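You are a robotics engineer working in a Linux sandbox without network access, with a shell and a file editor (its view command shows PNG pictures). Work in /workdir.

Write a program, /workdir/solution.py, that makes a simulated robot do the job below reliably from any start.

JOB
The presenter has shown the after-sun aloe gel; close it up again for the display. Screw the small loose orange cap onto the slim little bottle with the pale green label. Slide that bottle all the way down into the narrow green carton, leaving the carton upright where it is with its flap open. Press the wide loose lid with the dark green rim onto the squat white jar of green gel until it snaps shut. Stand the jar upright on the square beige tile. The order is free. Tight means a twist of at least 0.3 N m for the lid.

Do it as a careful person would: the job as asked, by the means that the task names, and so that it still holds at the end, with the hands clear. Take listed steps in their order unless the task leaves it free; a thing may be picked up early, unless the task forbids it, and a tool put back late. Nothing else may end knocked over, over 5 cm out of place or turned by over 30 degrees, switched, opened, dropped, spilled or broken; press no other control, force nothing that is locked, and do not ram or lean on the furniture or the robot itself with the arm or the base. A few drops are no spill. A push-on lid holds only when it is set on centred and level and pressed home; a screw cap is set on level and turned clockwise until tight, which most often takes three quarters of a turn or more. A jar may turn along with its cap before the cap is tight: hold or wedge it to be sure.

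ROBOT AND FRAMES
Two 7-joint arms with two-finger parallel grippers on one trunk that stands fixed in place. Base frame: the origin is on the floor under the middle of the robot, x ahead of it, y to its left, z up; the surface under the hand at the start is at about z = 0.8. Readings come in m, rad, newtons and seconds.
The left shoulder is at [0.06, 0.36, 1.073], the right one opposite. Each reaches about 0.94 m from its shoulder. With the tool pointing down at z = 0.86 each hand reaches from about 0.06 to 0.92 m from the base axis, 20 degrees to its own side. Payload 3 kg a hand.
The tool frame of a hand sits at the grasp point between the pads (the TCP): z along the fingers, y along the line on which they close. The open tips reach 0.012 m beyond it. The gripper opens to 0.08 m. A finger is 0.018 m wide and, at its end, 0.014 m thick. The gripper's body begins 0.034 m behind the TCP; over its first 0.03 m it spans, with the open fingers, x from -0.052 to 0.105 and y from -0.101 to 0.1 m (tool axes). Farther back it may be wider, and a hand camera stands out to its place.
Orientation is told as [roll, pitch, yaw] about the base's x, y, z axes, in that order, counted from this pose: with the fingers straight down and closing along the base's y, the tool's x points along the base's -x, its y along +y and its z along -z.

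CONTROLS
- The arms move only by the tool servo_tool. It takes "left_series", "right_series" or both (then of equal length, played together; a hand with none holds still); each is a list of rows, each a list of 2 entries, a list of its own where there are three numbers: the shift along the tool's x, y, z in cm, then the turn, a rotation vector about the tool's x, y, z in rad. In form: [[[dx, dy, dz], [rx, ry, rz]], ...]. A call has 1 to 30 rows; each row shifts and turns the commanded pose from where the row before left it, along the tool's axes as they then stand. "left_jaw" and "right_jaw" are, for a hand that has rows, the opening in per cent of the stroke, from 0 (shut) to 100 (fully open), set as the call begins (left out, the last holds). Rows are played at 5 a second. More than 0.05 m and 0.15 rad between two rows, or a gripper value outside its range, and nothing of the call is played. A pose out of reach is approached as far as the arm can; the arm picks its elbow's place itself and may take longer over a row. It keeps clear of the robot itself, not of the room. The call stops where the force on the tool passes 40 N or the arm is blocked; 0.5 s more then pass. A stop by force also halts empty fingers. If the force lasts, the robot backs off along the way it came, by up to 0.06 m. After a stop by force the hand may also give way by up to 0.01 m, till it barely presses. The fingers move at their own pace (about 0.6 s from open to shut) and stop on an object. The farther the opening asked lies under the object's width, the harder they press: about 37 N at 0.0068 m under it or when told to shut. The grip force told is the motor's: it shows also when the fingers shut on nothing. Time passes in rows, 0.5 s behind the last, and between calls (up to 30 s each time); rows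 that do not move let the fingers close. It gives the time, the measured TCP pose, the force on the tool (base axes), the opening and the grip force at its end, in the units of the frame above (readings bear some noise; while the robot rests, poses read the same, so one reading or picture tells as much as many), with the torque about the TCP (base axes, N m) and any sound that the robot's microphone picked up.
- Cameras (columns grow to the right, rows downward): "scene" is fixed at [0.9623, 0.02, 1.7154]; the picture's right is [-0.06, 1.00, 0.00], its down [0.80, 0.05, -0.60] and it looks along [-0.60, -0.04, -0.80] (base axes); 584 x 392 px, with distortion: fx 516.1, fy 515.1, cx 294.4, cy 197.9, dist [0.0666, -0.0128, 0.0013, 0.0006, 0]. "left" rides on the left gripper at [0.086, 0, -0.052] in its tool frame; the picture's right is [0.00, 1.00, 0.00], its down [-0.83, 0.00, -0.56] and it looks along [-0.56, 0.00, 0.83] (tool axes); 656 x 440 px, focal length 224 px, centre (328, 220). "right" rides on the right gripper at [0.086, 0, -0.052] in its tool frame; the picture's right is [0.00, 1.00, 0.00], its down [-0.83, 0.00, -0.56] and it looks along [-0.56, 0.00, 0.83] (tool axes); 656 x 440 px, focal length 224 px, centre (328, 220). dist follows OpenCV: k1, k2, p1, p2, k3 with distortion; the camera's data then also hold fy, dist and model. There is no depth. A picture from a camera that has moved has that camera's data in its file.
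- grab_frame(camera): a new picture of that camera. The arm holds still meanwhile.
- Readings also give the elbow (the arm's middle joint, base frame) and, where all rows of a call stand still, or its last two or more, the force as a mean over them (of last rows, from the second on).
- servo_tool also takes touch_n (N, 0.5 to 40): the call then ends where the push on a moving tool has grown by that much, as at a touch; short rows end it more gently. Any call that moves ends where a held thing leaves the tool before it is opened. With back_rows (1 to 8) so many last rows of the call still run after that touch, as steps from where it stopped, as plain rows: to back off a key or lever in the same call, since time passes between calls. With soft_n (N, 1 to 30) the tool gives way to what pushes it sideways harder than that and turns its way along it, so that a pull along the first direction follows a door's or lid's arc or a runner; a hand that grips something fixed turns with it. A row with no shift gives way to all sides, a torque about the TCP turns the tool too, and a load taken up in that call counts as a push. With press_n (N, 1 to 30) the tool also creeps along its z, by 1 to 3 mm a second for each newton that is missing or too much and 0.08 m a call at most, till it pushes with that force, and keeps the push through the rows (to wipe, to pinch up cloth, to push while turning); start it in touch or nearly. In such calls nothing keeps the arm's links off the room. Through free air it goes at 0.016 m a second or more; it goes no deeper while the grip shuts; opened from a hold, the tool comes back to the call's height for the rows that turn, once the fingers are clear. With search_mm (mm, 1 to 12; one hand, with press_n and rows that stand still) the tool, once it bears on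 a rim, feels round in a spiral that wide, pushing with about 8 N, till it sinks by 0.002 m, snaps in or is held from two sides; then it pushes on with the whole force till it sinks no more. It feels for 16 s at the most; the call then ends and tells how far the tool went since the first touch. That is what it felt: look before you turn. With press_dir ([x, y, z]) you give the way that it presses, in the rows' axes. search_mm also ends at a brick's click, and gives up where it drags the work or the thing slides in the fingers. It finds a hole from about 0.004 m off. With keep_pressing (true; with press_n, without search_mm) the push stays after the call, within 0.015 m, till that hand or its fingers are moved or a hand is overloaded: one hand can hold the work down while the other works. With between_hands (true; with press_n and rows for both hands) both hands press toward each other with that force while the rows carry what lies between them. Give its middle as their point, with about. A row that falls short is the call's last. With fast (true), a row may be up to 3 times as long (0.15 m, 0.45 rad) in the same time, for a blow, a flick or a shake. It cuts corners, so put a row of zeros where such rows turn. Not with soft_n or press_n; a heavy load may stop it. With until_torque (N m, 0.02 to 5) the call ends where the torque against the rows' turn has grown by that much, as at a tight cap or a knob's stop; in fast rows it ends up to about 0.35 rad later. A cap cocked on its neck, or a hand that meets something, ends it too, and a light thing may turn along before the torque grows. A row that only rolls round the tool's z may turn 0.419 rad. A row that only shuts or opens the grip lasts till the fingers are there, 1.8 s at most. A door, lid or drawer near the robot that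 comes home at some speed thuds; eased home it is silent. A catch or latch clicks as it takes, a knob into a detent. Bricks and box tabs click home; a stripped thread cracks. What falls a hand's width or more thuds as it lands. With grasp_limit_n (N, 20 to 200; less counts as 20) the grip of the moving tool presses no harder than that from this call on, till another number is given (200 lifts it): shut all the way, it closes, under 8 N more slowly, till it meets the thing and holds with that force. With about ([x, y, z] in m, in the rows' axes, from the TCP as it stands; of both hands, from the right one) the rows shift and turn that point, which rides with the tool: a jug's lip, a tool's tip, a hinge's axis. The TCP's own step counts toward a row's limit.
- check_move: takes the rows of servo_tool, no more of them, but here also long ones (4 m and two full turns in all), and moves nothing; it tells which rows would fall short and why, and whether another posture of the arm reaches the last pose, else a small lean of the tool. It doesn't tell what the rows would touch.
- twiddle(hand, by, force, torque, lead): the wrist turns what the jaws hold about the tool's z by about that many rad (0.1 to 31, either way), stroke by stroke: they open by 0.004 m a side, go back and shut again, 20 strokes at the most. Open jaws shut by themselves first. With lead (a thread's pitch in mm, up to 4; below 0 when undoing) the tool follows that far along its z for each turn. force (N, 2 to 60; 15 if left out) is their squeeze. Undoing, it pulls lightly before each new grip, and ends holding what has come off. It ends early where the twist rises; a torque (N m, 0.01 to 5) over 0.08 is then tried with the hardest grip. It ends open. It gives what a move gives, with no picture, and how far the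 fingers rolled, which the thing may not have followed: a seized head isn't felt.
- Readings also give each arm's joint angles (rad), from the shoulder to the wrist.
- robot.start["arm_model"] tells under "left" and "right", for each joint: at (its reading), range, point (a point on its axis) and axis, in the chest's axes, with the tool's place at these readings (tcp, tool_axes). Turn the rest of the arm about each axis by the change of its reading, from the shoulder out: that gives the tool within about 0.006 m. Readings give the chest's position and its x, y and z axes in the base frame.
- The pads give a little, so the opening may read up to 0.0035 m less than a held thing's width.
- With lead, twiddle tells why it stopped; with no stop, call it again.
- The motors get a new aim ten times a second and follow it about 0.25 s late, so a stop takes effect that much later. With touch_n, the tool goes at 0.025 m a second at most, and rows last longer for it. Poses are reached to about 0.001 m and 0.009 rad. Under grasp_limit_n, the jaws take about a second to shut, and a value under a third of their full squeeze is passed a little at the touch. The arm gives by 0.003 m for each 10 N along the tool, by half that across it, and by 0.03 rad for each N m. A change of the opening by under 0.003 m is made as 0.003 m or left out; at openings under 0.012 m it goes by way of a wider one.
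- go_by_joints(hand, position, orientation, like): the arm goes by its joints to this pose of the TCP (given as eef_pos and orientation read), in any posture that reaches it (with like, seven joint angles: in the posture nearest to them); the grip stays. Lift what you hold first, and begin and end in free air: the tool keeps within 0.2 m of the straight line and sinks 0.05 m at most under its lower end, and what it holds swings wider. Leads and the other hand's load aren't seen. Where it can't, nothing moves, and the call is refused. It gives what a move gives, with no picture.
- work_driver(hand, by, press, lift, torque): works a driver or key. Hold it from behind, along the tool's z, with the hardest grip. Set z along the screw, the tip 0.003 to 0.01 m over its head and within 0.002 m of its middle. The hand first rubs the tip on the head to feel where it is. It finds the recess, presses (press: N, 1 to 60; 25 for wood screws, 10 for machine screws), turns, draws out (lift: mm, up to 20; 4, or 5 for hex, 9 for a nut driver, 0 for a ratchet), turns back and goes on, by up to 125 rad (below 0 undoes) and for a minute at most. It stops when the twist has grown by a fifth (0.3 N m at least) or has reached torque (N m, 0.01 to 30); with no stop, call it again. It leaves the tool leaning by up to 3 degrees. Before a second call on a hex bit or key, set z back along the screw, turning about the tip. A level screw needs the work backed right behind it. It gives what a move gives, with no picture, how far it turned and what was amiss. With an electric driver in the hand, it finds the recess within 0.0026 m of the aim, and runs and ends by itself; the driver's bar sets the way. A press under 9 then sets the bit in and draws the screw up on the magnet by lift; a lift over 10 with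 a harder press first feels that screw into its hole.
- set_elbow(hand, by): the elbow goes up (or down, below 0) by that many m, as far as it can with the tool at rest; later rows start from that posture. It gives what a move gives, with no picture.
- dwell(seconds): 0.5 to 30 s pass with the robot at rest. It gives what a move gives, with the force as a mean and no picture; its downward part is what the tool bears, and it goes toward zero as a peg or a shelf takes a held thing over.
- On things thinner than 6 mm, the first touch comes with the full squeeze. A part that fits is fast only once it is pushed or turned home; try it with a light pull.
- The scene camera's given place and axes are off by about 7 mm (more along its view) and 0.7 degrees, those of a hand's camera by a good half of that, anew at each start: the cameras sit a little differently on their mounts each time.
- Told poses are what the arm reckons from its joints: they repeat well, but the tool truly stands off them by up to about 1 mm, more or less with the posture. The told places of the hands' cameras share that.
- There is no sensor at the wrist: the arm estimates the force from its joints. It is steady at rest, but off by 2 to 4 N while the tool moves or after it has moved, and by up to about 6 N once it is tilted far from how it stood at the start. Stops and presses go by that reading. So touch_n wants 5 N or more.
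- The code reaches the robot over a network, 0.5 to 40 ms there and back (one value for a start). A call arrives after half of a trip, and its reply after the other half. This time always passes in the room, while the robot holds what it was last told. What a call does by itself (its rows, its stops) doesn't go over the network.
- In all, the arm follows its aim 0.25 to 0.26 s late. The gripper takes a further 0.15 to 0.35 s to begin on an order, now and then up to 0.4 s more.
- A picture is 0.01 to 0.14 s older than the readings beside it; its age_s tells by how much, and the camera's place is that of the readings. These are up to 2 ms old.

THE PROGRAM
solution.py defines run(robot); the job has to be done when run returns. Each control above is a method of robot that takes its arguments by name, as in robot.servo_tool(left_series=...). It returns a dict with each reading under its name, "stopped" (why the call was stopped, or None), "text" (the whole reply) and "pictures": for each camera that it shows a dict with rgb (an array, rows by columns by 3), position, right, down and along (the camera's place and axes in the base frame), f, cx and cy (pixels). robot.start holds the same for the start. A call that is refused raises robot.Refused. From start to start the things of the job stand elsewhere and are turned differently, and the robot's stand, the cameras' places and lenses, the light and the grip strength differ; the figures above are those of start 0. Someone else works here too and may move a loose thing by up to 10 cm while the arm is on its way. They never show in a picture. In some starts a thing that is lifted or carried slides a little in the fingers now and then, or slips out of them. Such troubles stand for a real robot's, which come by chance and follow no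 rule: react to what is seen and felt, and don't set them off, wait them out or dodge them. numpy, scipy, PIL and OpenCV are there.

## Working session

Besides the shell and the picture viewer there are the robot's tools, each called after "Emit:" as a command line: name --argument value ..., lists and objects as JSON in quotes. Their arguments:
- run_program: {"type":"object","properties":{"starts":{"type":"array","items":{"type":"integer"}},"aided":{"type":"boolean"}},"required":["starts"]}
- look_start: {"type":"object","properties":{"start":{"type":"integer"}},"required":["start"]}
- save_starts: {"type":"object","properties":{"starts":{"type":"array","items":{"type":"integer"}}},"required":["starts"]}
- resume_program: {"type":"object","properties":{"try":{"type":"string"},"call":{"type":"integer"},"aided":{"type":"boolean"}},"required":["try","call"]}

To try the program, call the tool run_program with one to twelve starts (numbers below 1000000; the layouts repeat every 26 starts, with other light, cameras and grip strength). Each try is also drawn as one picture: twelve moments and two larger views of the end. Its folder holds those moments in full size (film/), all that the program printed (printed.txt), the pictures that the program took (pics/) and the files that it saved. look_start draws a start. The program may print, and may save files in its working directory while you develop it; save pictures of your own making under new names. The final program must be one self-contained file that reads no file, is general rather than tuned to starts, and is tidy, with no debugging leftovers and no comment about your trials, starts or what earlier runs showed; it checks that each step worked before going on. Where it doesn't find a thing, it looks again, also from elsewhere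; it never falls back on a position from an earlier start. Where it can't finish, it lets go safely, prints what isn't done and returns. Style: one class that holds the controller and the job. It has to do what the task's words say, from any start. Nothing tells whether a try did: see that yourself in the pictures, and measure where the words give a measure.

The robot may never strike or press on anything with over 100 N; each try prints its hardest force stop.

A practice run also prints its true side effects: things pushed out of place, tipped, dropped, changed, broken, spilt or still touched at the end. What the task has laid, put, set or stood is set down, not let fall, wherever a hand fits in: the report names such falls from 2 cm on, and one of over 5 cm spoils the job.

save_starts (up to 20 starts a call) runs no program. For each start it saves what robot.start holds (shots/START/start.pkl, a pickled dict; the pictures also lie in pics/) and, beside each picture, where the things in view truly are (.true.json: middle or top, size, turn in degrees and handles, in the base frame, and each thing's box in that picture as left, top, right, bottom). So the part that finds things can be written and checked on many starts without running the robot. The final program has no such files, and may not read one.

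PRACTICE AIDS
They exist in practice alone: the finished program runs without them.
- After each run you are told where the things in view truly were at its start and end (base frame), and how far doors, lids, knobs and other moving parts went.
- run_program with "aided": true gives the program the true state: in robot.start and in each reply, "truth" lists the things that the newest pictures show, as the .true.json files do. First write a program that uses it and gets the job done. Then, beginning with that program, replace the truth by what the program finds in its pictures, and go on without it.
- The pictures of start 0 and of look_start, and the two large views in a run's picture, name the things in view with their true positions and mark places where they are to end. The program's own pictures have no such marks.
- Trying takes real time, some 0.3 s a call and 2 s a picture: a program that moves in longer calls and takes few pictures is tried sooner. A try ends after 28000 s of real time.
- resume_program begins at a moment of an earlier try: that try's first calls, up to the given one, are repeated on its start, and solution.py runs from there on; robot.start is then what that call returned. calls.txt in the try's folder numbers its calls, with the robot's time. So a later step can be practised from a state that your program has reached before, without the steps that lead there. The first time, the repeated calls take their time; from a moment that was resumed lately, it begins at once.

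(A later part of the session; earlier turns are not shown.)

```bash
sed -n 830,1234p /workdir/solution.py
```

```text
        self.jaws(hand, gap)
        afar = 0.2 - GRIP[name][0] * (self.at[name][4] == 0)
        pose = self.approach(hand, name, lambda: self.grip_stance(hand, name, hold), afar, 0.04)
        self.move(hand, backed(pose, 0.04), backed(pose, 0.018))
        if self.touch(hand, pose, 8.0) and self.pose(hand)[2] > pose[2] + 0.002:
            raise RuntimeError(f"the fingers met something above the {name}")
        if self.pose(hand)[2] < pose[2] - 0.001:
            self.move(hand, raised(self.aim[hand], 0.001))
        self.jaws(hand, 0.0)
        if not -0.004 < self.opening(hand) - width < (0.008 if self.at[name][4] else 0.001):
            self.jaws(hand, gap)
            raise RuntimeError(f"the fingers missed the {name}")
        place, at = self.at.pop(name), self.pose(hand)
        foot, axis = (place - at)[:3] @ turn_of(at), turn_of(place)[:, 2] @ turn_of(at)
        self.load[hand] = (name, np.array([foot[0], 0.0, foot[2], 0.0, np.arctan2(axis[0], axis[2]), 0.0]))
        self.gap[hand] = width
        self.move(hand, backed(pose, 0.025), step=0.01)
        self.move(hand, backed(pose, 0.06), step=0.02)
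        if name in CLOSED:
            self.check_whole(hand, place)
        self.observe(hand)

    def settled(self, hand, pose, ground):
        """The place where the load comes to rest if it is let go at that pose, on ground of that height."""
        rest, radius = self.held(hand, pose), ROUND[self.load[hand][0]][0]
        if abs(rest[4]) < 0.5:
            return np.r_[rest[:2], ground, np.zeros(3)]
        return np.r_[rest[:2], ground + radius, 0.0, np.pi / 2, rest[5] + np.pi * (rest[4] < 0)]

    def put_stance(self, hand, place):
        """The pose that sets the load on the place: upright, or else lying so that it can be stood up next."""
        name, grip = self.load[hand]
        radius, height = ROUND[name]
        wanted = np.pi / 2 * (abs(self.held(hand)[4]) > 2.4) - grip[4]
        leans = [lean for lean in wanted + np.arange(0, 0.5 * np.arctan(2 * radius / height), 0.1) if abs(lean) < 0.9]
        fallback = None
        for lean in leans + [self.aim[hand][4]]:
            point = place[:3] - [0, 0, lowest(name, self.held(hand, np.array([0, 0, 0, 0, lean, 0.0])))]
            for pose in self.stances(hand, point, GRIP[name][2], leans=(lean,), laden=True):
                pose[2] = point[2]
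                rest = self.settled(hand, pose, place[2])
                if not lies(rest) or self.grip_stance(hand, name, (*GRIP[name][:2], STEEP), rest) is not None:
                    return pose
                fallback = pose if fallback is None else fallback
        return fallback

    def put(self, hand, place):
        name, pose = self.load[hand][0], self.put_stance(hand, place)
        if pose is None:
            raise RuntimeError(f"there is no room to put the {name} down")
        self.travel(hand, raised(pose, 0.03))
        if not self.touch(hand, raised(pose, -0.015), step=0.002):
            raise RuntimeError(f"the {name} did not come to stand")
        self.at[name] = self.settled(hand, self.aim[hand], place[2])
        self.release(hand, GRIP[name][2])
        self.move(hand, backed(self.aim[hand], 0.05))

    def release(self, hand, gap):
        """Eases the grip and opens it by stages, so that the fingers do not flick the load aside."""
        self.load[hand], width = None, self.opening(hand)
        for stage in (width - 0.0015, width + 0.002, gap):
            self.jaws(hand, float(np.clip(stage, 0.0, STROKE)))

    def regrip(self, hand):
        """Takes a fresh, full grip of the load while the table or the other hand bears it."""
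        name, grip = self.load[hand]
        height, width, gap = GRIP[name]
        self.release(hand, gap)
        self.move(hand, raised(self.aim[hand], height + grip[2]))
        self.jaws(hand, 0.0)
        self.load[hand], self.gap[hand] = (name, np.r_[grip[:2], -height, grip[3:]]), width

    def set_on(self, hand, seat, yaws, depth):
        """Lowers a cap or lid at points ever farther round its seat, at these yaws in turn, till it passes the rim."""
        name = self.load[hand][0]
        for k, yaw in zip(range(20), cycle(yaws)):
            aside = 0.0005 * np.sqrt(k) * np.array([np.cos(2.4 * k), np.sin(2.4 * k), 0.0])
            pose = self.over(hand, seat[:3] + aside, yaw)
            above = raised(pose, depth + 0.004)
            self.move(hand, raised(self.aim[hand], above[2] - self.aim[hand][2]) if k else raised(above, 0.01), above)
            if not self.touch(hand, raised(pose, -0.006), step=0.003):
                raise RuntimeError(f"there is nothing under the {name}")
            if self.pose(hand)[2] < pose[2] + 0.5 * depth:
                return
        raise RuntimeError(f"the {name} does not go over the rim")

    def by_space(self, spots, near, skip=(), least=0.0):
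        """Those spots with that much bare table around them, the roomiest and nearest first."""
        points = np.vstack([self.obstacles(skip), self.clutter])
        tall = np.where(points[:, 2] > TABLE + 0.07, 0.06, 0.0)
        apart = np.linalg.norm(points[:, :2] - spots[:, None, :2], axis=2)
        merit = 5 * (apart - tall).min(axis=1, initial=0.12) - np.linalg.norm(spots - near[:3], axis=1)
        return [spots[k] for k in np.argsort(-merit) if apart[k].min(initial=1.0) > least]

    def free_spot(self, name, hands, near):
        """A bare place with room around it that all these hands reach."""
        spots = block([0.3, -0.4, TABLE], [0.8, 0.44, TABLE], (26, 43, 1))
        for hand in hands:
            spots = spots[np.abs(np.linalg.norm((spots - self.shoulder(hand))[:, :2], axis=1) - 0.59) < 0.14]
        for spot in self.by_space(spots, near, (name,), ROUND[name][0] + 0.02):
            place = np.r_[spot, np.zeros(3)]
            if all(self.grip_stance(hand, name, place=place) is not None for hand in hands):
                return place
        raise RuntimeError(f"there is no free spot for the {name}")

    def taker(self, name, first, without=()):
        """A hand and a hold with which a thing can be taken where it is, or None."""
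        return next(((hand, hold) for hold in self.holds(name) for hand in (first, OTHER[first])
                     if self.grip_stance(hand, name, hold, without=without) is not None), None)

    def bring(self, name, to):
        """Sets a thing on a free spot within reach of the hand 'to'."""
        hand, hold = self.taker(name, to) or (None, None)
        if hand is None:
            raise RuntimeError(f"no hand can get at the {name}")
        spot = self.free_spot(name, {hand, to}, self.at[name])
        self.pick(hand, name, hold)
        self.put(hand, spot)

    def lay_open(self, name, hand):
        """Moves as few things as will do for the hand to take this one from above; a fallen one is moved once."""
        others = sorted(set(ROUND) & set(self.at) - {name})
        few = [(), *combinations(others, 1)]
        for moves in few + [(name,), *combinations(others, 2)] + [(*first, name) for first in few[1:]]:
            if ((name in moves or not self.at[name][4] and self.grip_stance(hand, name, without=moves) is not None)
                    and all(self.taker(moved, hand, moves[:k]) for k, moved in enumerate(moves))):
                for moved in moves:
                    self.bring(moved, hand)
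                return
        raise RuntimeError(f"the {name} is hemmed in")

    def take(self, hand, name):
        """Gets a thing into the hand, gripped from straight above, also out of the other hand."""
        if self.load[OTHER[hand]]:
            self.put(OTHER[hand], self.free_spot(name, HANDS, self.aim[OTHER[hand]]))
        if not self.load[hand]:
            self.lay_open(name, hand)
            self.pick(hand, name)

    def make_ready(self, *names):
        """Checks that these things have been found, and stands up those that have fallen over."""
        for _ in range(6):
            for name in names:
                if name not in self.at:
                    raise RuntimeError(f"the {name} is not to be seen")
            if self.upset and "cap" in names:
                self.study_cap()
            fallen = [name for name in names if self.at[name][4]]
            if not fallen:
                return
            self.lay_open(fallen[0], "left")
            self.survey()
        raise RuntimeError(f"the {fallen[0]} does not stand up")

    # ---- The bottle ----

    def stroke_stance(self, hand):
        """The first pose of a long clockwise stroke over the bottle, or None."""
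        point = self.at["bottle"][:3] + [0, 0, GRIP["capped bottle"][0]]
        first, last = (np.r_[point, 0.0, 0.0, self.mid_yaw(hand, point) + yaw] for yaw in (2.4, -2.4))
        room = self.room(hand, between(first, last, 1.0, 0.15), self.obstacles(("bottle", "cap")), GRIP["cap"][2])
        return first if room > 0.01 and self.comes_to(hand, first) and self.reaches(hand, last) else None

    def screw(self, hand, angle, sink=0.0):
        """Turns the load clockwise about the upright through its top, sinking by that much on the way."""
        start = self.aim[hand]
        top = along(self.held(hand), ROUND[self.load[hand][0]][1] - 0.008)
        poses = []
        for share in np.linspace(0.0, 1.0, 2 + int(abs(angle) / 0.12))[1:]:
            turned = np.r_[top - [0, 0, sink * share], 0.0, 0.0, -angle * share]
            poses.append(np.r_[placed(start[:3] - top, turned)[0], start[3:] + turned[3:]])
        return self.glide(hand, *poses)

    def screw_cap_on(self, hand):
        """Screws the cap onto the standing bottle and lifts the two by it."""
        if self.stroke_stance(hand) is None:
            self.bring("bottle", hand)
        self.take(hand, "cap")
        self.begun.add("capped bottle")
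        yaw = self.approach(hand, "bottle", lambda: self.stroke_stance(hand), 0.04)[5]
        self.set_on(hand, raised(self.at["bottle"], 0.112), [yaw], 0.0095)
        seat = self.pose(hand)[2]
        self.glide(hand, raised(self.aim[hand], -0.0025))
        stopped = self.screw(hand, 4.8, 0.0024)
        self.check_loads()
        cap = np.r_[self.load[hand][1][:3], np.zeros(3)]
        self.load[hand] = ("capped bottle", raised(cap, -CLOSED["capped bottle"][2]))
        sunk, place = seat - self.pose(hand)[2], self.at.pop("bottle")
        self.move(hand, raised(self.aim[hand], 0.04), step=0.01)
        self.check_whole(hand, place)
        self.observe(hand)
        if stopped or sunk < 0.0012:
            raise RuntimeError("the cap did not take the thread")

    def meeting(self, hand):
        """Where the bottle's foot is held, and the poses from which the other hand grips it from the side.

        It is so high that the level forearm passes over everything on the table."""
        helper, points = OTHER[hand], np.vstack([self.obstacles(), self.clutter])
        spots = block([0.45, -0.05, 1.03], [0.6, 0.1, 1.09], (4, 4, 3)) * [1, SIDE[hand], 1]
        for spot in self.by_space(spots, self.aim[hand]):
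            side = np.r_[spot, 0.0, -1.45, SIDE[hand] * np.pi / 2]
            ready = side - np.r_[0.0, 0.07 * SIDE[hand], np.zeros(4)]
            foot = np.r_[spot - [0, 0, 0.05], 0.0, 0.0, self.mid_yaw(hand, spot) + 2.0]
            top = self.over(hand, foot, foot[5])
            if (self.room(helper, [side, ready], points, STROKE) > 0.025
                    and self.room(hand, between(top, top - [0, 0, 0, 0, 0, 4.0], 1.0, 0.3), points, 0.044, True) > 0.025
                    and self.reaches(helper, side, ready) and self.reaches(hand, top)):
                return foot, ready, side
        raise RuntimeError("there is no room for the hands to meet")

    def tighten_cap(self, hand):
        """The other hand holds the bottle while this one twists the cap tight."""
        helper = OTHER[hand]
        foot, ready, side = self.meeting(hand)
        self.travel(hand, self.over(hand, foot, foot[5]))
        self.observe(hand)
        self.move(hand, self.over(hand, foot, foot[5]))
        self.jaws(helper, STROKE)
        above = np.r_[ready[0], ready[1] - 0.08 * SIDE[hand], 1.18, ready[3:]]
        self.move(helper, above)
        try:
            self.move(helper, ready - np.r_[0.0, 0.02 * SIDE[hand], np.zeros(4)], ready)
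            self.move(helper, side, step=0.02)
            self.jaws(helper, 0.0)
            if abs(self.opening(helper) - 2 * ROUND["bottle"][0]) > 0.004:
                raise RuntimeError("the bottle is not between the fingers")
            self.twist(hand)
            self.made_fast.add("cap")
            self.regrip(hand)
        finally:
            self.jaws(helper, STROKE)
            self.move(helper, ready, above)
            self.park(helper)

    def twist(self, hand):
        """Turns the cap on till the fingers slip, and checks the twist that the two wrists have felt."""
        def between_wrists():
            return (self.now[hand + "_torque"][2] - self.now[OTHER[hand] + "_torque"][2]) / 2

        slack, felt = between_wrists(), []
        for step in range(16):
            self.screw(hand, 0.23)
            self.check_loads()
            felt.append(between_wrists() - slack)
            if step >= 9 and np.convolve(felt, np.ones(3) / 3, "valid").max() > TIGHT:
                self.screw(hand, -0.03)
                return
        raise RuntimeError("the cap does not get tight")

    def carton_stance(self, hand):
        """The pose with the fingertips just over the carton's mouth, clear of the flap, or None."""
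        place = self.at["carton"]
        yaws = [place[5] + turn + off for turn in (0.0, np.pi) for off in (-0.5, 0.0, 0.5)]
        return self.stance(hand, place[:3] + [0, 0, CARTON[2] + TIP + 0.002], 0.032, ("carton", "capped bottle"),
                           yaws=yaws, least=0.005)

    def box_bottle(self, hand):
        pose = self.approach(hand, "carton", lambda: self.carton_stance(hand), 0.19)
        mouth = self.over(hand, raised(self.at["carton"], CARTON[2] + 0.008), pose[5])
        self.move(hand, raised(mouth, 0.02), mouth, step=0.02)
        self.begun.add("full carton")
        deep = raised(mouth, pose[2] - mouth[2])
        if self.touch(hand, deep, step=0.005) and self.pose(hand)[2] > deep[2] + 0.005:
            raise RuntimeError("the bottle caught on the carton")
        self.release(hand, 0.032)
        self.at["full carton"] = self.at.pop("carton")
        self.park(hand)

    def put_carton_back(self):
        """Takes the full carton by its sides and stands it where it was before something fell against it."""
        places = (self.at["full carton"], self.carton_home)
        if not self.by_space(self.carton_home[None, :3], self.carton_home, ("full carton", "tile"), 0.02):
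            raise RuntimeError("the carton's place is taken")
        for hand, turn in product(HANDS, (0.0, np.pi)):
            here, there = (self.stance(hand, along(place, 0.128), STROKE, ("full carton",), yaws=[place[5] + turn])
                           for place in places)
            if here is not None and there is not None:
                self.jaws(hand, STROKE)
                self.travel(hand, raised(here, 0.03))
                self.move(hand, here, step=0.01)
                self.jaws(hand, 2 * CARTON[1] - 0.003)
                self.move(hand, raised(here, 0.03), raised(there, 0.03), step=0.01)
                self.touch(hand, raised(there, -0.005), step=0.002)
                self.jaws(hand, STROKE)
                return self.park(hand)
        raise RuntimeError("no hand can get at the carton")

    def bottle_is_packed(self):
        if "full carton" not in self.at or self.carton_home is None:
            return "full carton" in self.at
        off = self.at["full carton"] - self.carton_home
        return np.linalg.norm(off[:2]) < 0.03 and abs(wrapped(off[5])) < 0.35

    def pack_bottle(self):
        if "full carton" in self.at:
            return self.put_carton_back()
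        self.make_ready("carton", *(["capped bottle"] if "capped bottle" in self.at else ["bottle", "cap"]))
        if "bottle" in self.at:
            self.screw_cap_on("left")
        if "cap" not in self.made_fast:
            self.take("left", "capped bottle")
            self.tighten_cap("left")
        hand = next((hand for hand in HANDS if self.carton_stance(hand) is not None), "left")
        self.take(hand, "capped bottle")
        self.box_bottle(hand)

    # ---- The jar ----

    def lid_stance(self, hand):
        return self.stance(hand, along(self.at["jar"], GRIP["shut jar"][0]), STROKE, ("jar", "lid"))

    def tile_stance(self, hand):
        """The pose over the tile's middle, or near it, at which the hand can stand the jar, or None."""
        points = along(self.at["tile"], TILE[1] + GRIP["shut jar"][0]) + np.vstack([np.zeros(3), 0.012 * circle(6)])
        poses = (self.stance(hand, point, STROKE, ("jar", "shut jar")) for point in points)
        return next((pose for pose in poses if pose is not None), None)

    def shut_jar(self, hand):
        """Presses the lid onto the standing jar till it snaps, and lifts the two by it."""
        if self.lid_stance(hand) is None:
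            self.bring("jar", hand)
        self.take(hand, "lid")
        self.begun.add("shut jar")
        yaw = self.approach(hand, "jar", lambda: self.lid_stance(hand), 0.07)[5]
        seat, others = raised(self.at["jar"], 0.0448), self.obstacles(("jar",))
        twisted = max(yaw - 0.2, yaw + 0.2, key=lambda to: self.room(hand, [self.over(hand, seat, to)], others, STROKE))
        self.heard = ""
        self.set_on(hand, seat, [yaw, twisted], 0.0045)
        for _ in range(6):
            self.glide(hand, raised(self.aim[hand], -0.003), step=0.002)
            if "snap" in self.heard or self.now[hand + "_ft_force"][2] > 26:
                break
        if "snap" not in self.heard:
            raise RuntimeError("the lid did not snap")
        self.made_fast.add("lid")
        self.move(hand, self.pose(hand))
        grip, place = self.load[hand][1], self.at.pop("jar")
        self.load[hand] = ("shut jar", np.r_[grip[:2], place[2] - self.aim[hand][2], np.zeros(3)])
        self.regrip(hand)
        self.move(hand, raised(self.aim[hand], 0.025), step=0.005)

    def jar_is_stood(self):
        if not {"shut jar", "tile"} <= set(self.at) or "lid" not in self.made_fast:
            return False
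        jar, tile = self.at["shut jar"], self.at["tile"]
        return jar[4] == 0 and np.abs((jar - tile)[:3] @ turn_of(tile))[:2].max() < TILE[0] - ROUND["jar"][0]

    def stand_jar(self):
        self.make_ready("tile", *(["shut jar"] if "shut jar" in self.at else ["jar", "lid"]))
        hands = sorted(HANDS[::-1], key=lambda hand: (self.tile_stance(hand) is None) + 2 * sum(
            self.grip_stance(hand, name) is None for name in ("jar", "lid") if name in self.at))
        if "jar" in self.at:
            self.shut_jar(hands[0])
        hand = next((hand for hand in hands if self.tile_stance(hand) is not None), hands[0])
        self.take(hand, "shut jar")
        self.made_fast.add("lid")
        pose = self.approach(hand, "tile", lambda: self.tile_stance(hand), 0.11)
        self.put(hand, np.r_[pose[:2], TABLE + TILE[1]])
        self.park(hand)

    # ---- The job ----

    def let_go(self, hand):
        """Sets down what the hand holds, on a free spot if it can, and takes the hand out of the way."""
        self.aim[hand] = self.pose(hand)
        with suppress(*self.setbacks):
            if self.load[hand]:
                self.move(hand, raised(self.aim[hand], 0.05), step=0.01)
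                self.observe(hand)
        with suppress(*self.setbacks):
            if self.load[hand]:
                self.put(hand, self.free_spot(self.load[hand][0], (hand,), self.aim[hand]))
        with suppress(*self.setbacks):
            if self.load[hand]:
                self.touch(hand, raised(self.aim[hand], TABLE - self.aim[hand][2]))
                self.release(hand, GRIP[self.load[hand][0]][2])
        with suppress(*self.setbacks):
            self.park(hand)

    def work(self):
        """Does what the table shows to be undone; after a setback, lets go and begins with the other task."""
        tasks = [(self.pack_bottle, self.bottle_is_packed, "the bottle is not capped and boxed where the carton stood"),
                 (self.stand_jar, self.jar_is_stood, "the jar is not shut and on its tile")]
        for tries_left in range(10, -1, -1):
            try:
                self.survey()
                undone = [task for task, is_done, _ in tasks if not is_done()]
                if not undone or not tries_left:
                    break
                for task in undone:
                    task()
            except self.setbacks as setback:
                print("Setback:", setback)
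                for hand in HANDS:
                    self.let_go(hand)
                self.upset, self.slant = True, self.chance.uniform(-2.0, 2.0)
                tasks.reverse()
        for _, is_done, lack in tasks:
            if not is_done():
                print("Not done:", lack)


def run(robot):
    AloeGelJob(robot).work()
```

Emit:
run_program --starts '[3076,3077,3078,3079,3080,3081,3082,3083,3084,3085,3086,3087]'

```text
start 3076: the program ran to its end; ended at 229 s after 137 calls; force stops 0; side effects: none; picture: runs/045_start3076/film.png
truly, at the start (base frame, m): aloe gel bottle middle [0.445, -0.084, 0.861], turned -64.0 degrees; gel carton top [0.415, 0.065, 0.802], turned 174.0 degrees; aloe gel jar middle [0.431, 0.153, 0.825], turned 28.0 degrees; swatch tile middle [0.597, -0.199, 0.806], turned -24.0 degrees; gel carton tuck flap middle [0.409, 0.008, 0.95], turned to 19.5 degrees (shut 0.0, open 80.0); gel carton lid middle [0.411, 0.025, 0.94], turned to 170.0 degrees (shut 0.0, open 170.0); lid middle [0.48, 0.28, 0.808], turned -90.0 degrees; gel carton middle [0.415, 0.065, 0.868], turned 174.0 degrees; blue shuttlecock middle [0.755, -0.218, 0.821], turned 25.0 degrees; lid middle [0.65, -0.04, 0.805], turned -90.0 degrees; water mist bottle trigger middle [0.58, -0.619, 0.98], turned to -0.0 degrees (shut 0.0, open 20.0); pink shuttlecock middle [0.768, -0.116, 0.821], turned -41.0 degrees; face mask sachet middle [0.82, 0.202, 0.802]
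truly, at the end (base frame, m): aloe gel bottle middle [0.416, 0.065, 0.863], turned -119.0 degrees; gel carton top [0.416, 0.066, 0.802], turned 174.0 degrees; aloe gel jar middle [0.597, -0.201, 0.837], turned 40.0 degrees; swatch tile middle [0.597, -0.199, 0.806], turned -24.0 degrees; water mist bottle trigger middle [0.58, -0.619, 0.98], turned to -0.0 degrees (shut 0.0, open 20.0); makeup brush middle [0.42, -0.58, 0.816], turned -70.0 degrees; water mist bottle middle [0.58, -0.65, 0.912], turned -90.0 degrees
truly, parts that move: gel carton tuck flap turns from 0 (shut) to 80 (open) degrees: 19.5 at the start, 19.5 to 19.7 on the way, 19.7 at the end; gel carton lid turns from 0 (shut) to 170 (open) degrees: 170 at the start, 170 to 170 on the way, 170 at the end; water mist bottle trigger turns from 0 (shut) to 20 (open) degrees: -0 at the start, -0 to -0 on the way, -0 at the end; body mask box lid turns from 0 (shut) to 170 (open) degrees: -0 at the start, -0 to -0 on the way, -0 at the end; face mask box lid turns from 0 (shut) to 170 (open) degrees: -0 at the start, -0 to -0 on the way, -0 at the end

start 3077: the program ran to its end; ended at 250 s after 159 calls; force stops 0; side effects: none; picture: runs/045_start3077/film.png
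truly, at the start (base frame, m): aloe gel bottle middle [0.53, 0.058, 0.861], turned 23.0 degrees; aloe gel jar middle [0.57, 0.13, 0.825], turned 96.0 degrees; swatch tile middle [0.549, -0.299, 0.806], turned 111.0 degrees; gel carton tuck flap middle [0.541, 0.189, 0.95], turned to 19.5 degrees (shut 0.0, open 80.0); gel carton lid middle [0.526, 0.198, 0.94], turned to 170.0 degrees (shut 0.0, open 170.0); gel carton middle [0.491, 0.218, 0.868], turned -120.0 degrees; blue shuttlecock middle [0.705, -0.218, 0.821], turned 25.0 degrees; lid middle [0.43, 0.28, 0.808], turned -90.0 degrees; pink shuttlecock middle [0.718, -0.116, 0.821], turned -41.0 degrees; lid middle [0.6, -0.04, 0.805], turned -90.0 degrees; diving mask middle [0.767, -0.386, 0.85], turned -90.0 degrees; snorkel middle [0.786, -0.396, 0.824], turned -90.0 degrees; face mask box lid middle [0.954, -0.055, 1.005], turned to -0.0 degrees (shut 0.0, open 170.0); face mask sachet middle [0.798, 0.01, 0.807]; face mask sachet middle [0.8, 0.01, 0.802]; face mask sachet middle [0.77, 0.202, 0.802]
truly, at the end (base frame, m): aloe gel bottle middle [0.49, 0.22, 0.863], turned -62.0 degrees; aloe gel jar middle [0.55, -0.298, 0.837], turned 69.0 degrees; swatch tile middle [0.549, -0.299, 0.806], turned 111.0 degrees; water mist bottle trigger middle [0.53, -0.619, 0.98], turned to -0.0 degrees (shut 0.0, open 20.0); water mist bottle middle [0.53, -0.65, 0.912], turned -90.0 degrees; makeup brush middle [0.37, -0.58, 0.816], turned -70.0 degrees
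truly, parts that move: gel carton tuck flap turns from 0 (shut) to 80 (open) degrees: 19.5 at the start, 19.5 to 19.5 on the way, 19.5 at the end; gel carton lid turns from 0 (shut) to 170 (open) degrees: 170 at the start, 170 to 170 on the way, 170 at the end; face mask box lid turns from 0 (shut) to 170 (open) degrees: -0 at the start, -0 to -0 on the way, -0 at the end; water mist bottle trigger turns from 0 (shut) to 20 (open) degrees: -0 at the start, -0 to -0 on the way, -0 at the end; body mask box lid turns from 0 (shut) to 170 (open) degrees: -0 at the start, -0 to -0 on the way, -0 at the end

start 3078: the program ran to its end; ended at 194 s after 117 calls; force stops 0; side effects: none; picture: runs/045_start3078/film.png
truly, at the start (base frame, m): aloe gel bottle middle [0.582, 0.23, 0.861], turned -16.0 degrees; gel carton top [0.422, -0.04, 0.802], turned -154.0 degrees; aloe gel jar middle [0.382, 0.137, 0.825], turned -136.0 degrees; swatch tile middle [0.472, -0.147, 0.806], turned -84.0 degrees; gel carton tuck flap middle [0.447, -0.092, 0.95], turned to 19.5 degrees (shut 0.0, open 80.0); gel carton lid middle [0.44, -0.076, 0.94], turned to 170.0 degrees (shut 0.0, open 170.0); gel carton middle [0.422, -0.04, 0.868], turned -154.0 degrees; lid middle [0.43, 0.33, 0.808], turned -90.0 degrees; blue shuttlecock middle [0.705, -0.168, 0.821], turned 25.0 degrees; lid middle [0.6, 0.01, 0.805], turned -90.0 degrees; pink shuttlecock middle [0.718, -0.066, 0.821], turned -41.0 degrees; diving mask middle [0.767, -0.335, 0.85], turned -90.0 degrees; snorkel middle [0.786, -0.346, 0.824], turned -90.0 degrees; face mask box lid middle [0.954, -0.005, 1.005], turned to -0.0 degrees (shut 0.0, open 170.0); face mask sachet middle [0.798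, 0.06, 0.807]; face mask sachet middle [0.8, 0.06, 0.802]
truly, at the end (base frame, m): aloe gel bottle middle [0.422, -0.04, 0.863], turned 143.0 degrees; gel carton top [0.422, -0.04, 0.802], turned -153.0 degrees; aloe gel jar middle [0.462, -0.157, 0.837], turned -119.0 degrees; swatch tile middle [0.472, -0.147, 0.806], turned -84.0 degrees; water mist bottle trigger middle [0.53, -0.569, 0.98], turned to -0.0 degrees (shut 0.0, open 20.0); water mist bottle middle [0.53, -0.6, 0.912], turned -90.0 degrees; makeup brush middle [0.37, -0.53, 0.816], turned -70.0 degrees
truly, parts that move: gel carton tuck flap turns from 0 (shut) to 80 (open) degrees: 19.5 at the start, 19.5 to 19.5 on the way, 19.5 at the end; gel carton lid turns from 0 (shut) to 170 (open) degrees: 170 at the start, 170 to 170 on the way, 170 at the end; face mask box lid turns from 0 (shut) to 170 (open) degrees: -0 at the start, -0 to -0 on the way, -0 at the end; body mask box lid turns from 0 (shut) to 170 (open) degrees: -0 at the start, -0 to -0 on the way, -0 at the end; water mist bottle trigger turns from 0 (shut) to 20 (open) degrees: -0 at the start, -0 to -0 on the way, -0 at the end

start 3079: the program ran to its end; ended at 300 s after 180 calls; force stops 0; side effects: none; picture: runs/045_start3079/film.png
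truly, at the start (base frame, m): aloe gel bottle middle [0.454, 0.102, 0.861], turned 104.0 degrees; gel carton top [0.413, 0.043, 0.802], turned -74.0 degrees; aloe gel jar middle [0.532, 0.264, 0.825], turned 165.0 degrees; swatch tile middle [0.342, -0.066, 0.806], turned -174.0 degrees; gel carton tuck flap middle [0.469, 0.058, 0.95], turned to 19.5 degrees (shut 0.0, open 80.0); gel carton lid middle [0.452, 0.054, 0.94], turned to 170.0 degrees (shut 0.0, open 170.0); face mask box lid middle [0.904, -0.055, 1.005], turned to -0.0 degrees (shut 0.0, open 170.0); pink shuttlecock middle [0.668, -0.116, 0.821], turned -41.0 degrees; lid middle [0.55, -0.04, 0.805], turned -90.0 degrees; blue shuttlecock middle [0.655, -0.218, 0.821], turned 25.0 degrees; face mask sachet middle [0.748, 0.01, 0.807]; blue badminton racket middle [0.761, 0.334, 0.814], turned 110.0 degrees; face mask sachet middle [0.75, 0.01, 0.802]; gel carton middle [0.413, 0.043, 0.868], turned -74.0 degrees; body mask box lid middle [0.904, 0.124, 1.005], turned to -0.0 degrees (shut 0.0, open 170.0); face mask box middle [0.904, -0.055, 0.902], turned -89.0 degrees
truly, at the end (base frame, m): aloe gel bottle middle [0.412, 0.043, 0.863], turned 179.0 degrees; gel carton top [0.413, 0.043, 0.802], turned -74.0 degrees; aloe gel jar middle [0.344, -0.066, 0.837], turned 133.0 degrees; swatch tile middle [0.342, -0.066, 0.806], turned -174.0 degrees; water mist bottle trigger middle [0.48, -0.619, 0.98], turned to -0.0 degrees (shut 0.0, open 20.0); water mist bottle middle [0.48, -0.65, 0.912], turned -90.0 degrees; makeup brush middle [0.32, -0.58, 0.816], turned -70.0 degrees
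truly, parts that move: gel carton tuck flap turns from 0 (shut) to 80 (open) degrees: 19.5 at the start, 19.5 to 19.5 on the way, 19.5 at the end; gel carton lid turns from 0 (shut) to 170 (open) degrees: 170 at the start, 170 to 170 on the way, 170 at the end; face mask box lid turns from 0 (shut) to 170 (open) degrees: -0 at the start, -0 to -0 on the way, -0 at the end; body mask box lid turns from 0 (shut) to 170 (open) degrees: -0 at the start, -0 to -0 on the way, -0 at the end; water mist bottle trigger turns from 0 (shut) to 20 (open) degrees: -0 at the start, -0 to -0 on the way, -0 at the end
Setback: the bottle slipped out of the left hand

start 3080: the program ran to its end; ended at 230 s after 141 calls; force stops 0; side effects: none; picture: runs/045_start3080/film.png
truly, at the start (base frame, m): aloe gel bottle middle [0.384, 0.022, 0.861], turned 108.0 degrees; gel carton top [0.454, -0.28, 0.802], turned 162.0 degrees; aloe gel jar middle [0.491, 0.257, 0.825], turned -87.0 degrees; swatch tile middle [0.314, -0.265, 0.806], turned 139.0 degrees; gel carton lid middle [0.441, -0.318, 0.94], turned to 170.0 degrees (shut 0.0, open 170.0); gel carton tuck flap middle [0.436, -0.335, 0.95], turned to 19.5 degrees (shut 0.0, open 80.0); gel carton middle [0.454, -0.28, 0.868], turned 162.0 degrees; blue shuttlecock middle [0.655, -0.268, 0.821], turned 25.0 degrees; lid middle [0.55, -0.09, 0.805], turned -90.0 degrees; pink shuttlecock middle [0.668, -0.166, 0.821], turned -41.0 degrees; lid middle [0.38, 0.23, 0.808], turned -90.0 degrees; blue badminton racket middle [0.761, 0.284, 0.814], turned 110.0 degrees; face mask sachet middle [0.72, 0.152, 0.802]; diving mask middle [0.716, -0.436, 0.85], turned -90.0 degrees; face mask sachet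 middle [0.785, 0.122, 0.814]; face mask sachet middle [0.712, 0.035, 0.804]
truly, at the end (base frame, m): gel carton top [0.454, -0.279, 0.802], turned 162.0 degrees; aloe gel jar middle [0.317, -0.264, 0.837], turned -112.0 degrees; swatch tile middle [0.314, -0.265, 0.806], turned 139.0 degrees; water mist bottle trigger middle [0.48, -0.669, 0.98], turned to -0.0 degrees (shut 0.0, open 20.0); gel carton tuck flap middle [0.436, -0.334, 0.95], turned to 19.6 degrees (shut 0.0, open 80.0); gel carton lid middle [0.441, -0.318, 0.94], turned to 170.0 degrees (shut 0.0, open 170.0); water mist bottle middle [0.48, -0.7, 0.912], turned -90.0 degrees; makeup brush middle [0.32, -0.63, 0.816], turned -70.0 degrees; lid middle [0.454, -0.281, 0.919], turned -35.0 degrees; lid middle [0.317, -0.264, 0.86], turned -85.0 degrees
truly, parts that move: gel carton lid turns from 0 (shut) to 170 (open) degrees: 170 at the start, 170 to 170 on the way, 170 at the end; gel carton tuck flap turns from 0 (shut) to 80 (open) degrees: 19.5 at the start, 19.5 to 19.6 on the way, 19.6 at the end; body mask box lid turns from 0 (shut) to 170 (open) degrees: -0 at the start, -0 to -0 on the way, -0 at the end; kitchen scale tare button slides from 0 (shut) to 2 (open) mm: -0 at the start, -0 to -0 on the way, -0 at the end; face mask box lid turns from 0 (shut) to 170 (open) degrees: -0 at the start, -0 to -0 on the way, -0 at the end; water mist bottle trigger turns from 0 (shut) to 20 (open) degrees: -0 at the start, -0 to -0 on the way, -0 at the end

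start 3081: the program ran to its end; ended at 223 s after 139 calls; force stops 0; side effects: none; picture: runs/045_start3081/film.png
truly, at the start (base frame, m): aloe gel bottle middle [0.47, 0.097, 0.861], turned -54.0 degrees; gel carton top [0.538, -0.196, 0.802], turned 169.0 degrees; aloe gel jar middle [0.503, 0.308, 0.825], turned -173.0 degrees; swatch tile middle [0.451, -0.355, 0.806], turned -60.0 degrees; gel carton tuck flap middle [0.527, -0.253, 0.95], turned to 19.5 degrees (shut 0.0, open 80.0); gel carton lid middle [0.531, -0.236, 0.94], turned to 170.0 degrees (shut 0.0, open 170.0); gel carton middle [0.538, -0.196, 0.868], turned 169.0 degrees; blue shuttlecock middle [0.655, -0.218, 0.821], turned 25.0 degrees; pink shuttlecock middle [0.668, -0.116, 0.821], turned -41.0 degrees; diving mask middle [0.717, -0.386, 0.85], turned -90.0 degrees; face mask box lid middle [0.904, -0.055, 1.005], turned to -0.0 degrees (shut 0.0, open 170.0); lid middle [0.55, -0.04, 0.805], turned -90.0 degrees; snorkel middle [0.736, -0.396, 0.824], turned -90.0 degrees; face mask box middle [0.904, -0.055, 0.902], turned -89.0 degrees; lid middle [0.38, 0.28, 0.808], turned -90.0 degrees; face mask sachet middle [0.748, 0.01, 0.807]
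truly, at the end (base frame, m): gel carton top [0.538, -0.196, 0.802], turned 170.0 degrees; aloe gel jar middle [0.449, -0.357, 0.837], turned 133.0 degrees; swatch tile middle [0.451, -0.355, 0.806], turned -60.0 degrees; water mist bottle trigger middle [0.48, -0.619, 0.98], turned to -0.0 degrees (shut 0.0, open 20.0); water mist bottle middle [0.48, -0.65, 0.912], turned -90.0 degrees; makeup brush middle [0.32, -0.58, 0.816], turned -70.0 degrees; lid middle [0.449, -0.357, 0.86], turned -120.0 degrees; gel carton tuck flap middle [0.528, -0.253, 0.95], turned to 19.6 degrees (shut 0.0, open 80.0)
truly, parts that move: gel carton tuck flap turns from 0 (shut) to 80 (open) degrees: 19.5 at the start, 19.5 to 19.6 on the way, 19.6 at the end; gel carton lid turns from 0 (shut) to 170 (open) degrees: 170 at the start, 170 to 170 on the way, 170 at the end; face mask box lid turns from 0 (shut) to 170 (open) degrees: -0 at the start, -0 to -0 on the way, -0 at the end; body mask box lid turns from 0 (shut) to 170 (open) degrees: -0 at the start, -0 to -0 on the way, -0 at the end; water mist bottle trigger turns from 0 (shut) to 20 (open) degrees: -0 at the start, -0 to -0 on the way, -0 at the end

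start 3082: the program ran to its end; ended at 188 s after 122 calls; force stops 0; side effects: none; picture: runs/045_start3082/film.png
truly, at the start (base frame, m): aloe gel bottle middle [0.51, 0.238, 0.861], turned -79.0 degrees; gel carton top [0.409, 0.08, 0.802], turned 76.0 degrees; aloe gel jar middle [0.504, 0.033, 0.825], turned 104.0 degrees; swatch tile middle [0.33, -0.19, 0.806], turned 57.0 degrees; gel carton tuck flap middle [0.353, 0.094, 0.95], turned to 19.5 degrees (shut 0.0, open 80.0); gel carton lid middle [0.37, 0.09, 0.94], turned to 170.0 degrees (shut 0.0, open 170.0); pink shuttlecock middle [0.668, -0.166, 0.821], turned -41.0 degrees; blue shuttlecock middle [0.655, -0.268, 0.821], turned 25.0 degrees; lid middle [0.55, -0.09, 0.805], turned -90.0 degrees; lid middle [0.38, 0.23, 0.808], turned -90.0 degrees; gel carton middle [0.409, 0.08, 0.868], turned 76.0 degrees; face mask box lid middle [0.904, -0.105, 1.005], turned to -0.0 degrees (shut 0.0, open 170.0); face mask sachet middle [0.748, -0.04, 0.807]; face mask sachet middle [0.75, -0.04, 0.802]; diving mask middle [0.716, -0.436, 0.85], turned -90.0 degrees; face mask sachet middle [0.712, 0.035, 0.804]
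truly, at the end (base frame, m): aloe gel bottle middle [0.409, 0.081, 0.863], turned 166.0 degrees; gel carton top [0.408, 0.079, 0.802], turned 74.0 degrees; aloe gel jar middle [0.331, -0.191, 0.837], turned -6.0 degrees; swatch tile middle [0.33, -0.19, 0.806], turned 57.0 degrees; water mist bottle trigger middle [0.48, -0.669, 0.98], turned to -0.0 degrees (shut 0.0, open 20.0); water mist bottle middle [0.48, -0.7, 0.912], turned -90.0 degrees; makeup brush middle [0.32, -0.63, 0.816], turned -70.0 degrees
truly, parts that move: gel carton tuck flap turns from 0 (shut) to 80 (open) degrees: 19.5 at the start, 19.5 to 19.7 on the way, 19.7 at the end; gel carton lid turns from 0 (shut) to 170 (open) degrees: 170 at the start, 170 to 170 on the way, 170 at the end; face mask box lid turns from 0 (shut) to 170 (open) degrees: -0 at the start, -0 to -0 on the way, -0 at the end; body mask box lid turns from 0 (shut) to 170 (open) degrees: -0 at the start, -0 to -0 on the way, -0 at the end; water mist bottle trigger turns from 0 (shut) to 20 (open) degrees: -0 at the start, -0 to -0 on the way, -0 at the end

start 3083: the program ran to its end; ended at 190 s after 122 calls; force stops 0; side effects: none; picture: runs/045_start3083/film.png
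truly, at the start (base frame, m): aloe gel bottle middle [0.557, 0.206, 0.861], turned -82.0 degrees; gel carton top [0.407, -0.034, 0.802], turned 65.0 degrees; aloe gel jar middle [0.532, 0.073, 0.825], turned 27.0 degrees; swatch tile middle [0.395, -0.38, 0.806], turned 39.0 degrees; blue shuttlecock middle [0.705, -0.268, 0.821], turned 25.0 degrees; pink shuttlecock middle [0.718, -0.166, 0.821], turned -41.0 degrees; lid middle [0.43, 0.23, 0.808], turned -90.0 degrees; diving mask middle [0.766, -0.436, 0.85], turned -90.0 degrees; face mask box lid middle [0.954, -0.105, 1.005], turned to -0.0 degrees (shut 0.0, open 170.0); lid middle [0.6, -0.09, 0.805], turned -90.0 degrees; snorkel middle [0.786, -0.446, 0.824], turned -90.0 degrees; blue badminton racket middle [0.811, 0.284, 0.814], turned 110.0 degrees; gel carton lid middle [0.371, -0.017, 0.94], turned to 170.0 degrees (shut 0.0, open 170.0); face mask box middle [0.954, -0.105, 0.902], turned -89.0 degrees; gel carton tuck flap middle [0.355, -0.01, 0.95], turned to 19.5 degrees (shut 0.0, open 80.0); face mask sachet middle [0.77, 0.152, 0.802]
truly, at the end (base frame, m): aloe gel bottle middle [0.406, -0.034, 0.863], turned 144.0 degrees; gel carton top [0.407, -0.034, 0.802], turned 65.0 degrees; aloe gel jar middle [0.396, -0.379, 0.837], turned 22.0 degrees; swatch tile middle [0.395, -0.38, 0.806], turned 39.0 degrees; water mist bottle trigger middle [0.53, -0.669, 0.98], turned to -0.0 degrees (shut 0.0, open 20.0); lid middle [0.396, -0.379, 0.86], turned -110.0 degrees; water mist bottle middle [0.53, -0.7, 0.912], turned -90.0 degrees; makeup brush middle [0.37, -0.63, 0.816], turned -70.0 degrees
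truly, parts that move: face mask box lid turns from 0 (shut) to 170 (open) degrees: -0 at the start, -0 to -0 on the way, -0 at the end; gel carton lid turns from 0 (shut) to 170 (open) degrees: 170 at the start, 170 to 170 on the way, 170 at the end; gel carton tuck flap turns from 0 (shut) to 80 (open) degrees: 19.5 at the start, 19.5 to 19.5 on the way, 19.5 at the end; water mist bottle trigger turns from 0 (shut) to 20 (open) degrees: -0 at the start, -0 to -0 on the way, -0 at the end

start 3084: the program ran to its end; ended at 192 s after 121 calls; force stops 0; side effects: none; picture: runs/045_start3084/film.png
truly, at the start (base frame, m): aloe gel bottle middle [0.57, 0.237, 0.861], turned -164.0 degrees; gel carton top [0.396, 0.043, 0.802], turned 97.0 degrees; aloe gel jar middle [0.405, 0.241, 0.825], turned -55.0 degrees; swatch tile middle [0.435, -0.113, 0.806], turned -140.0 degrees; lid middle [0.6, 0.01, 0.805], turned -90.0 degrees; pink shuttlecock middle [0.718, -0.066, 0.821], turned -41.0 degrees; blue shuttlecock middle [0.705, -0.168, 0.821], turned 25.0 degrees; gel carton lid middle [0.356, 0.038, 0.94], turned to 170.0 degrees (shut 0.0, open 170.0); gel carton middle [0.396, 0.043, 0.868], turned 97.0 degrees; gel carton tuck flap middle [0.339, 0.036, 0.95], turned to 19.5 degrees (shut 0.0, open 80.0); face mask sachet middle [0.798, 0.06, 0.807]; face mask sachet middle [0.8, 0.06, 0.802]; face mask sachet middle [0.762, 0.135, 0.804]; face mask box lid middle [0.954, -0.005, 1.005], turned to -0.0 degrees (shut 0.0, open 170.0); lid middle [0.43, 0.33, 0.808], turned -90.0 degrees; face mask box middle [0.954, -0.005, 0.902], turned -89.0 degrees
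truly, at the end (base frame, m): aloe gel bottle middle [0.395, 0.043, 0.863], turned 99.0 degrees; gel carton top [0.396, 0.043, 0.802], turned 97.0 degrees; aloe gel jar middle [0.432, -0.113, 0.837], turned -64.0 degrees; swatch tile middle [0.435, -0.113, 0.806], turned -140.0 degrees; water mist bottle trigger middle [0.53, -0.569, 0.98], turned to -0.0 degrees (shut 0.0, open 20.0); water mist bottle middle [0.53, -0.6, 0.912], turned -90.0 degrees; makeup brush middle [0.37, -0.53, 0.816], turned -70.0 degrees
truly, parts that move: gel carton lid turns from 0 (shut) to 170 (open) degrees: 170 at the start, 170 to 170 on the way, 170 at the end; gel carton tuck flap turns from 0 (shut) to 80 (open) degrees: 19.5 at the start, 19.5 to 19.5 on the way, 19.5 at the end; face mask box lid turns from 0 (shut) to 170 (open) degrees: -0 at the start, -0 to -0 on the way, -0 at the end; water mist bottle trigger turns from 0 (shut) to 20 (open) degrees: -0 at the start, -0 to -0 on the way, -0 at the end; body mask box lid turns from 0 (shut) to 170 (open) degrees: -0 at the start, -0 to -0 on the way, -0 at the end

start 3085: the program ran to its end; ended at 202 s after 121 calls; force stops 0; side effects: none; picture: runs/045_start3085/film.png
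truly, at the start (base frame, m): aloe gel bottle middle [0.571, 0.298, 0.861], turned 33.0 degrees; gel carton top [0.41, 0.174, 0.802], turned 147.0 degrees; aloe gel jar middle [0.468, 0.026, 0.825], turned -135.0 degrees; swatch tile middle [0.468, -0.302, 0.806], turned 174.0 degrees; gel carton lid middle [0.388, 0.14, 0.94], turned to 170.0 degrees (shut 0.0, open 170.0); gel carton tuck flap middle [0.378, 0.126, 0.95], turned to 19.5 degrees (shut 0.0, open 80.0); lid middle [0.65, -0.04, 0.805], turned -90.0 degrees; gel carton middle [0.41, 0.174, 0.868], turned 147.0 degrees; blue shuttlecock middle [0.755, -0.218, 0.821], turned 25.0 degrees; pink shuttlecock middle [0.768, -0.116, 0.821], turned -41.0 degrees; lid middle [0.48, 0.28, 0.808], turned -90.0 degrees; face mask sachet middle [0.848, 0.01, 0.807]; diving mask middle [0.817, -0.385, 0.85], turned -90.0 degrees; face mask sachet middle [0.85, 0.01, 0.802]; face mask sachet middle [0.812, 0.085, 0.804]; snorkel middle [0.836, -0.396, 0.824], turned -90.0 degrees
truly, at the end (base frame, m): aloe gel bottle middle [0.409, 0.172, 0.863], turned -22.0 degrees; gel carton top [0.41, 0.174, 0.802], turned 147.0 degrees; aloe gel jar middle [0.464, -0.301, 0.837], turned 129.0 degrees; swatch tile middle [0.468, -0.302, 0.806], turned 175.0 degrees; water mist bottle trigger middle [0.58, -0.619, 0.98], turned to -0.0 degrees (shut 0.0, open 20.0); makeup brush middle [0.42, -0.58, 0.816], turned -70.0 degrees; water mist bottle middle [0.58, -0.65, 0.912], turned -90.0 degrees; lid middle [0.464, -0.301, 0.86], turned -120.0 degrees
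truly, parts that move: gel carton lid turns from 0 (shut) to 170 (open) degrees: 170 at the start, 170 to 170 on the way, 170 at the end; gel carton tuck flap turns from 0 (shut) to 80 (open) degrees: 19.5 at the start, 19.5 to 19.5 on the way, 19.5 at the end; water mist bottle trigger turns from 0 (shut) to 20 (open) degrees: -0 at the start, -0 to -0 on the way, -0 at the end; body mask box lid turns from 0 (shut) to 170 (open) degrees: -0 at the start, -0 to -0 on the way, -0 at the end; face mask box lid turns from 0 (shut) to 170 (open) degrees: -0 at the start, -0 to -0 on the way, -0 at the end

start 3086: the program ran to its end; ended at 244 s after 155 calls; force stops 0; side effects: none; picture: runs/045_start3086/film.png
truly, at the start (base frame, m): aloe gel bottle middle [0.406, 0.239, 0.861], turned -47.0 degrees; gel carton top [0.471, -0.08, 0.802], turned 40.0 degrees; aloe gel jar middle [0.504, 0.169, 0.825], turned -172.0 degrees; swatch tile middle [0.539, -0.232, 0.806], turned 170.0 degrees; gel carton lid middle [0.445, -0.049, 0.94], turned to 170.0 degrees (shut 0.0, open 170.0); gel carton tuck flap middle [0.434, -0.036, 0.95], turned to 19.5 degrees (shut 0.0, open 80.0); gel carton middle [0.471, -0.08, 0.868], turned 40.0 degrees; lid middle [0.65, -0.09, 0.805], turned -90.0 degrees; lid middle [0.48, 0.23, 0.808], turned -90.0 degrees; pink shuttlecock middle [0.768, -0.166, 0.821], turned -41.0 degrees; blue shuttlecock middle [0.755, -0.268, 0.821], turned 25.0 degrees; face mask sachet middle [0.812, 0.035, 0.804]; face mask sachet middle [0.848, -0.04, 0.807]; face mask sachet middle [0.85, -0.04, 0.802]; blue badminton racket middle [0.861, 0.284, 0.814], turned 110.0 degrees; face mask box lid middle [1.004, -0.105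, 1.005], turned to -0.0 degrees (shut 0.0, open 170.0)
truly, at the end (base frame, m): gel carton top [0.471, -0.08, 0.802], turned 40.0 degrees; aloe gel jar middle [0.541, -0.232, 0.837], turned -179.0 degrees; swatch tile middle [0.539, -0.232, 0.806], turned 170.0 degrees; water mist bottle trigger middle [0.58, -0.669, 0.98], turned to -0.0 degrees (shut 0.0, open 20.0); makeup brush middle [0.42, -0.63, 0.816], turned -70.0 degrees; water mist bottle middle [0.58, -0.7, 0.912], turned -90.0 degrees
truly, parts that move: gel carton lid turns from 0 (shut) to 170 (open) degrees: 170 at the start, 170 to 170 on the way, 170 at the end; gel carton tuck flap turns from 0 (shut) to 80 (open) degrees: 19.5 at the start, 19.5 to 19.5 on the way, 19.5 at the end; face mask box lid turns from 0 (shut) to 170 (open) degrees: -0 at the start, -0 to -0 on the way, -0 at the end; water mist bottle trigger turns from 0 (shut) to 20 (open) degrees: -0 at the start, -0 to -0 on the way, -0 at the end

start 3087: the program ran to its end; ended at 311 s after 197 calls; force stops 0; side effects: none; picture: runs/045_start3087/film.png
truly, at the start (base frame, m): aloe gel bottle middle [0.38, 0.249, 0.861], turned -119.0 degrees; gel carton top [0.367, -0.052, 0.802], turned -24.0 degrees; aloe gel jar middle [0.483, -0.034, 0.825], turned -152.0 degrees; swatch tile middle [0.493, -0.269, 0.806], turned 52.0 degrees; blue shuttlecock middle [0.705, -0.268, 0.821], turned 25.0 degrees; pink shuttlecock middle [0.718, -0.166, 0.821], turned -41.0 degrees; lid middle [0.6, -0.09, 0.805], turned -90.0 degrees; gel carton lid middle [0.384, -0.015, 0.94], turned to 170.0 degrees (shut 0.0, open 170.0); gel carton tuck flap middle [0.391, 0.0, 0.95], turned to 19.5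 degrees (shut 0.0, open 80.0); diving mask middle [0.766, -0.436, 0.85], turned -90.0 degrees; gel carton middle [0.367, -0.052, 0.868], turned -24.0 degrees; lid middle [0.43, 0.23, 0.808], turned -90.0 degrees; face mask box lid middle [0.954, -0.105, 1.005], turned to -0.0 degrees (shut 0.0, open 170.0); snorkel middle [0.786, -0.446, 0.824], turned -90.0 degrees; face mask sachet middle [0.798, -0.04, 0.807]; face mask sachet middle [0.8, -0.04, 0.802]
truly, at the end (base frame, m): aloe gel bottle middle [0.366, -0.052, 0.863], turned 65.0 degrees; gel carton top [0.367, -0.052, 0.802], turned -24.0 degrees; aloe gel jar middle [0.496, -0.27, 0.837], turned 52.0 degrees; swatch tile middle [0.493, -0.269, 0.806], turned 52.0 degrees; water mist bottle trigger middle [0.53, -0.669, 0.98], turned to -0.0 degrees (shut 0.0, open 20.0); water mist bottle middle [0.53, -0.7, 0.912], turned -90.0 degrees; makeup brush middle [0.37, -0.63, 0.816], turned -70.0 degrees; kitchen scale tare button middle [0.329, 0.765, 0.819], slid to -0.0 (shut 0.0, open 0.002)
truly, parts that move: gel carton lid turns from 0 (shut) to 170 (open) degrees: 170 at the start, 170 to 170 on the way, 170 at the end; gel carton tuck flap turns from 0 (shut) to 80 (open) degrees: 19.5 at the start, 19.5 to 19.5 on the way, 19.5 at the end; face mask box lid turns from 0 (shut) to 170 (open) degrees: -0 at the start, -0 to -0 on the way, -0 at the end; water mist bottle trigger turns from 0 (shut) to 20 (open) degrees: -0 at the start, -0 to -0 on the way, -0 at the end; kitchen scale tare button slides from 0 (shut) to 2 (open) mm: -0 at the start, -0 to -0 on the way, -0 at the end; body mask box lid turns from 0 (shut) to 170 (open) degrees: -0 at the start, -0 to -0 on the way, -0 at the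 end
Setback: the lid does not go over the rim
```

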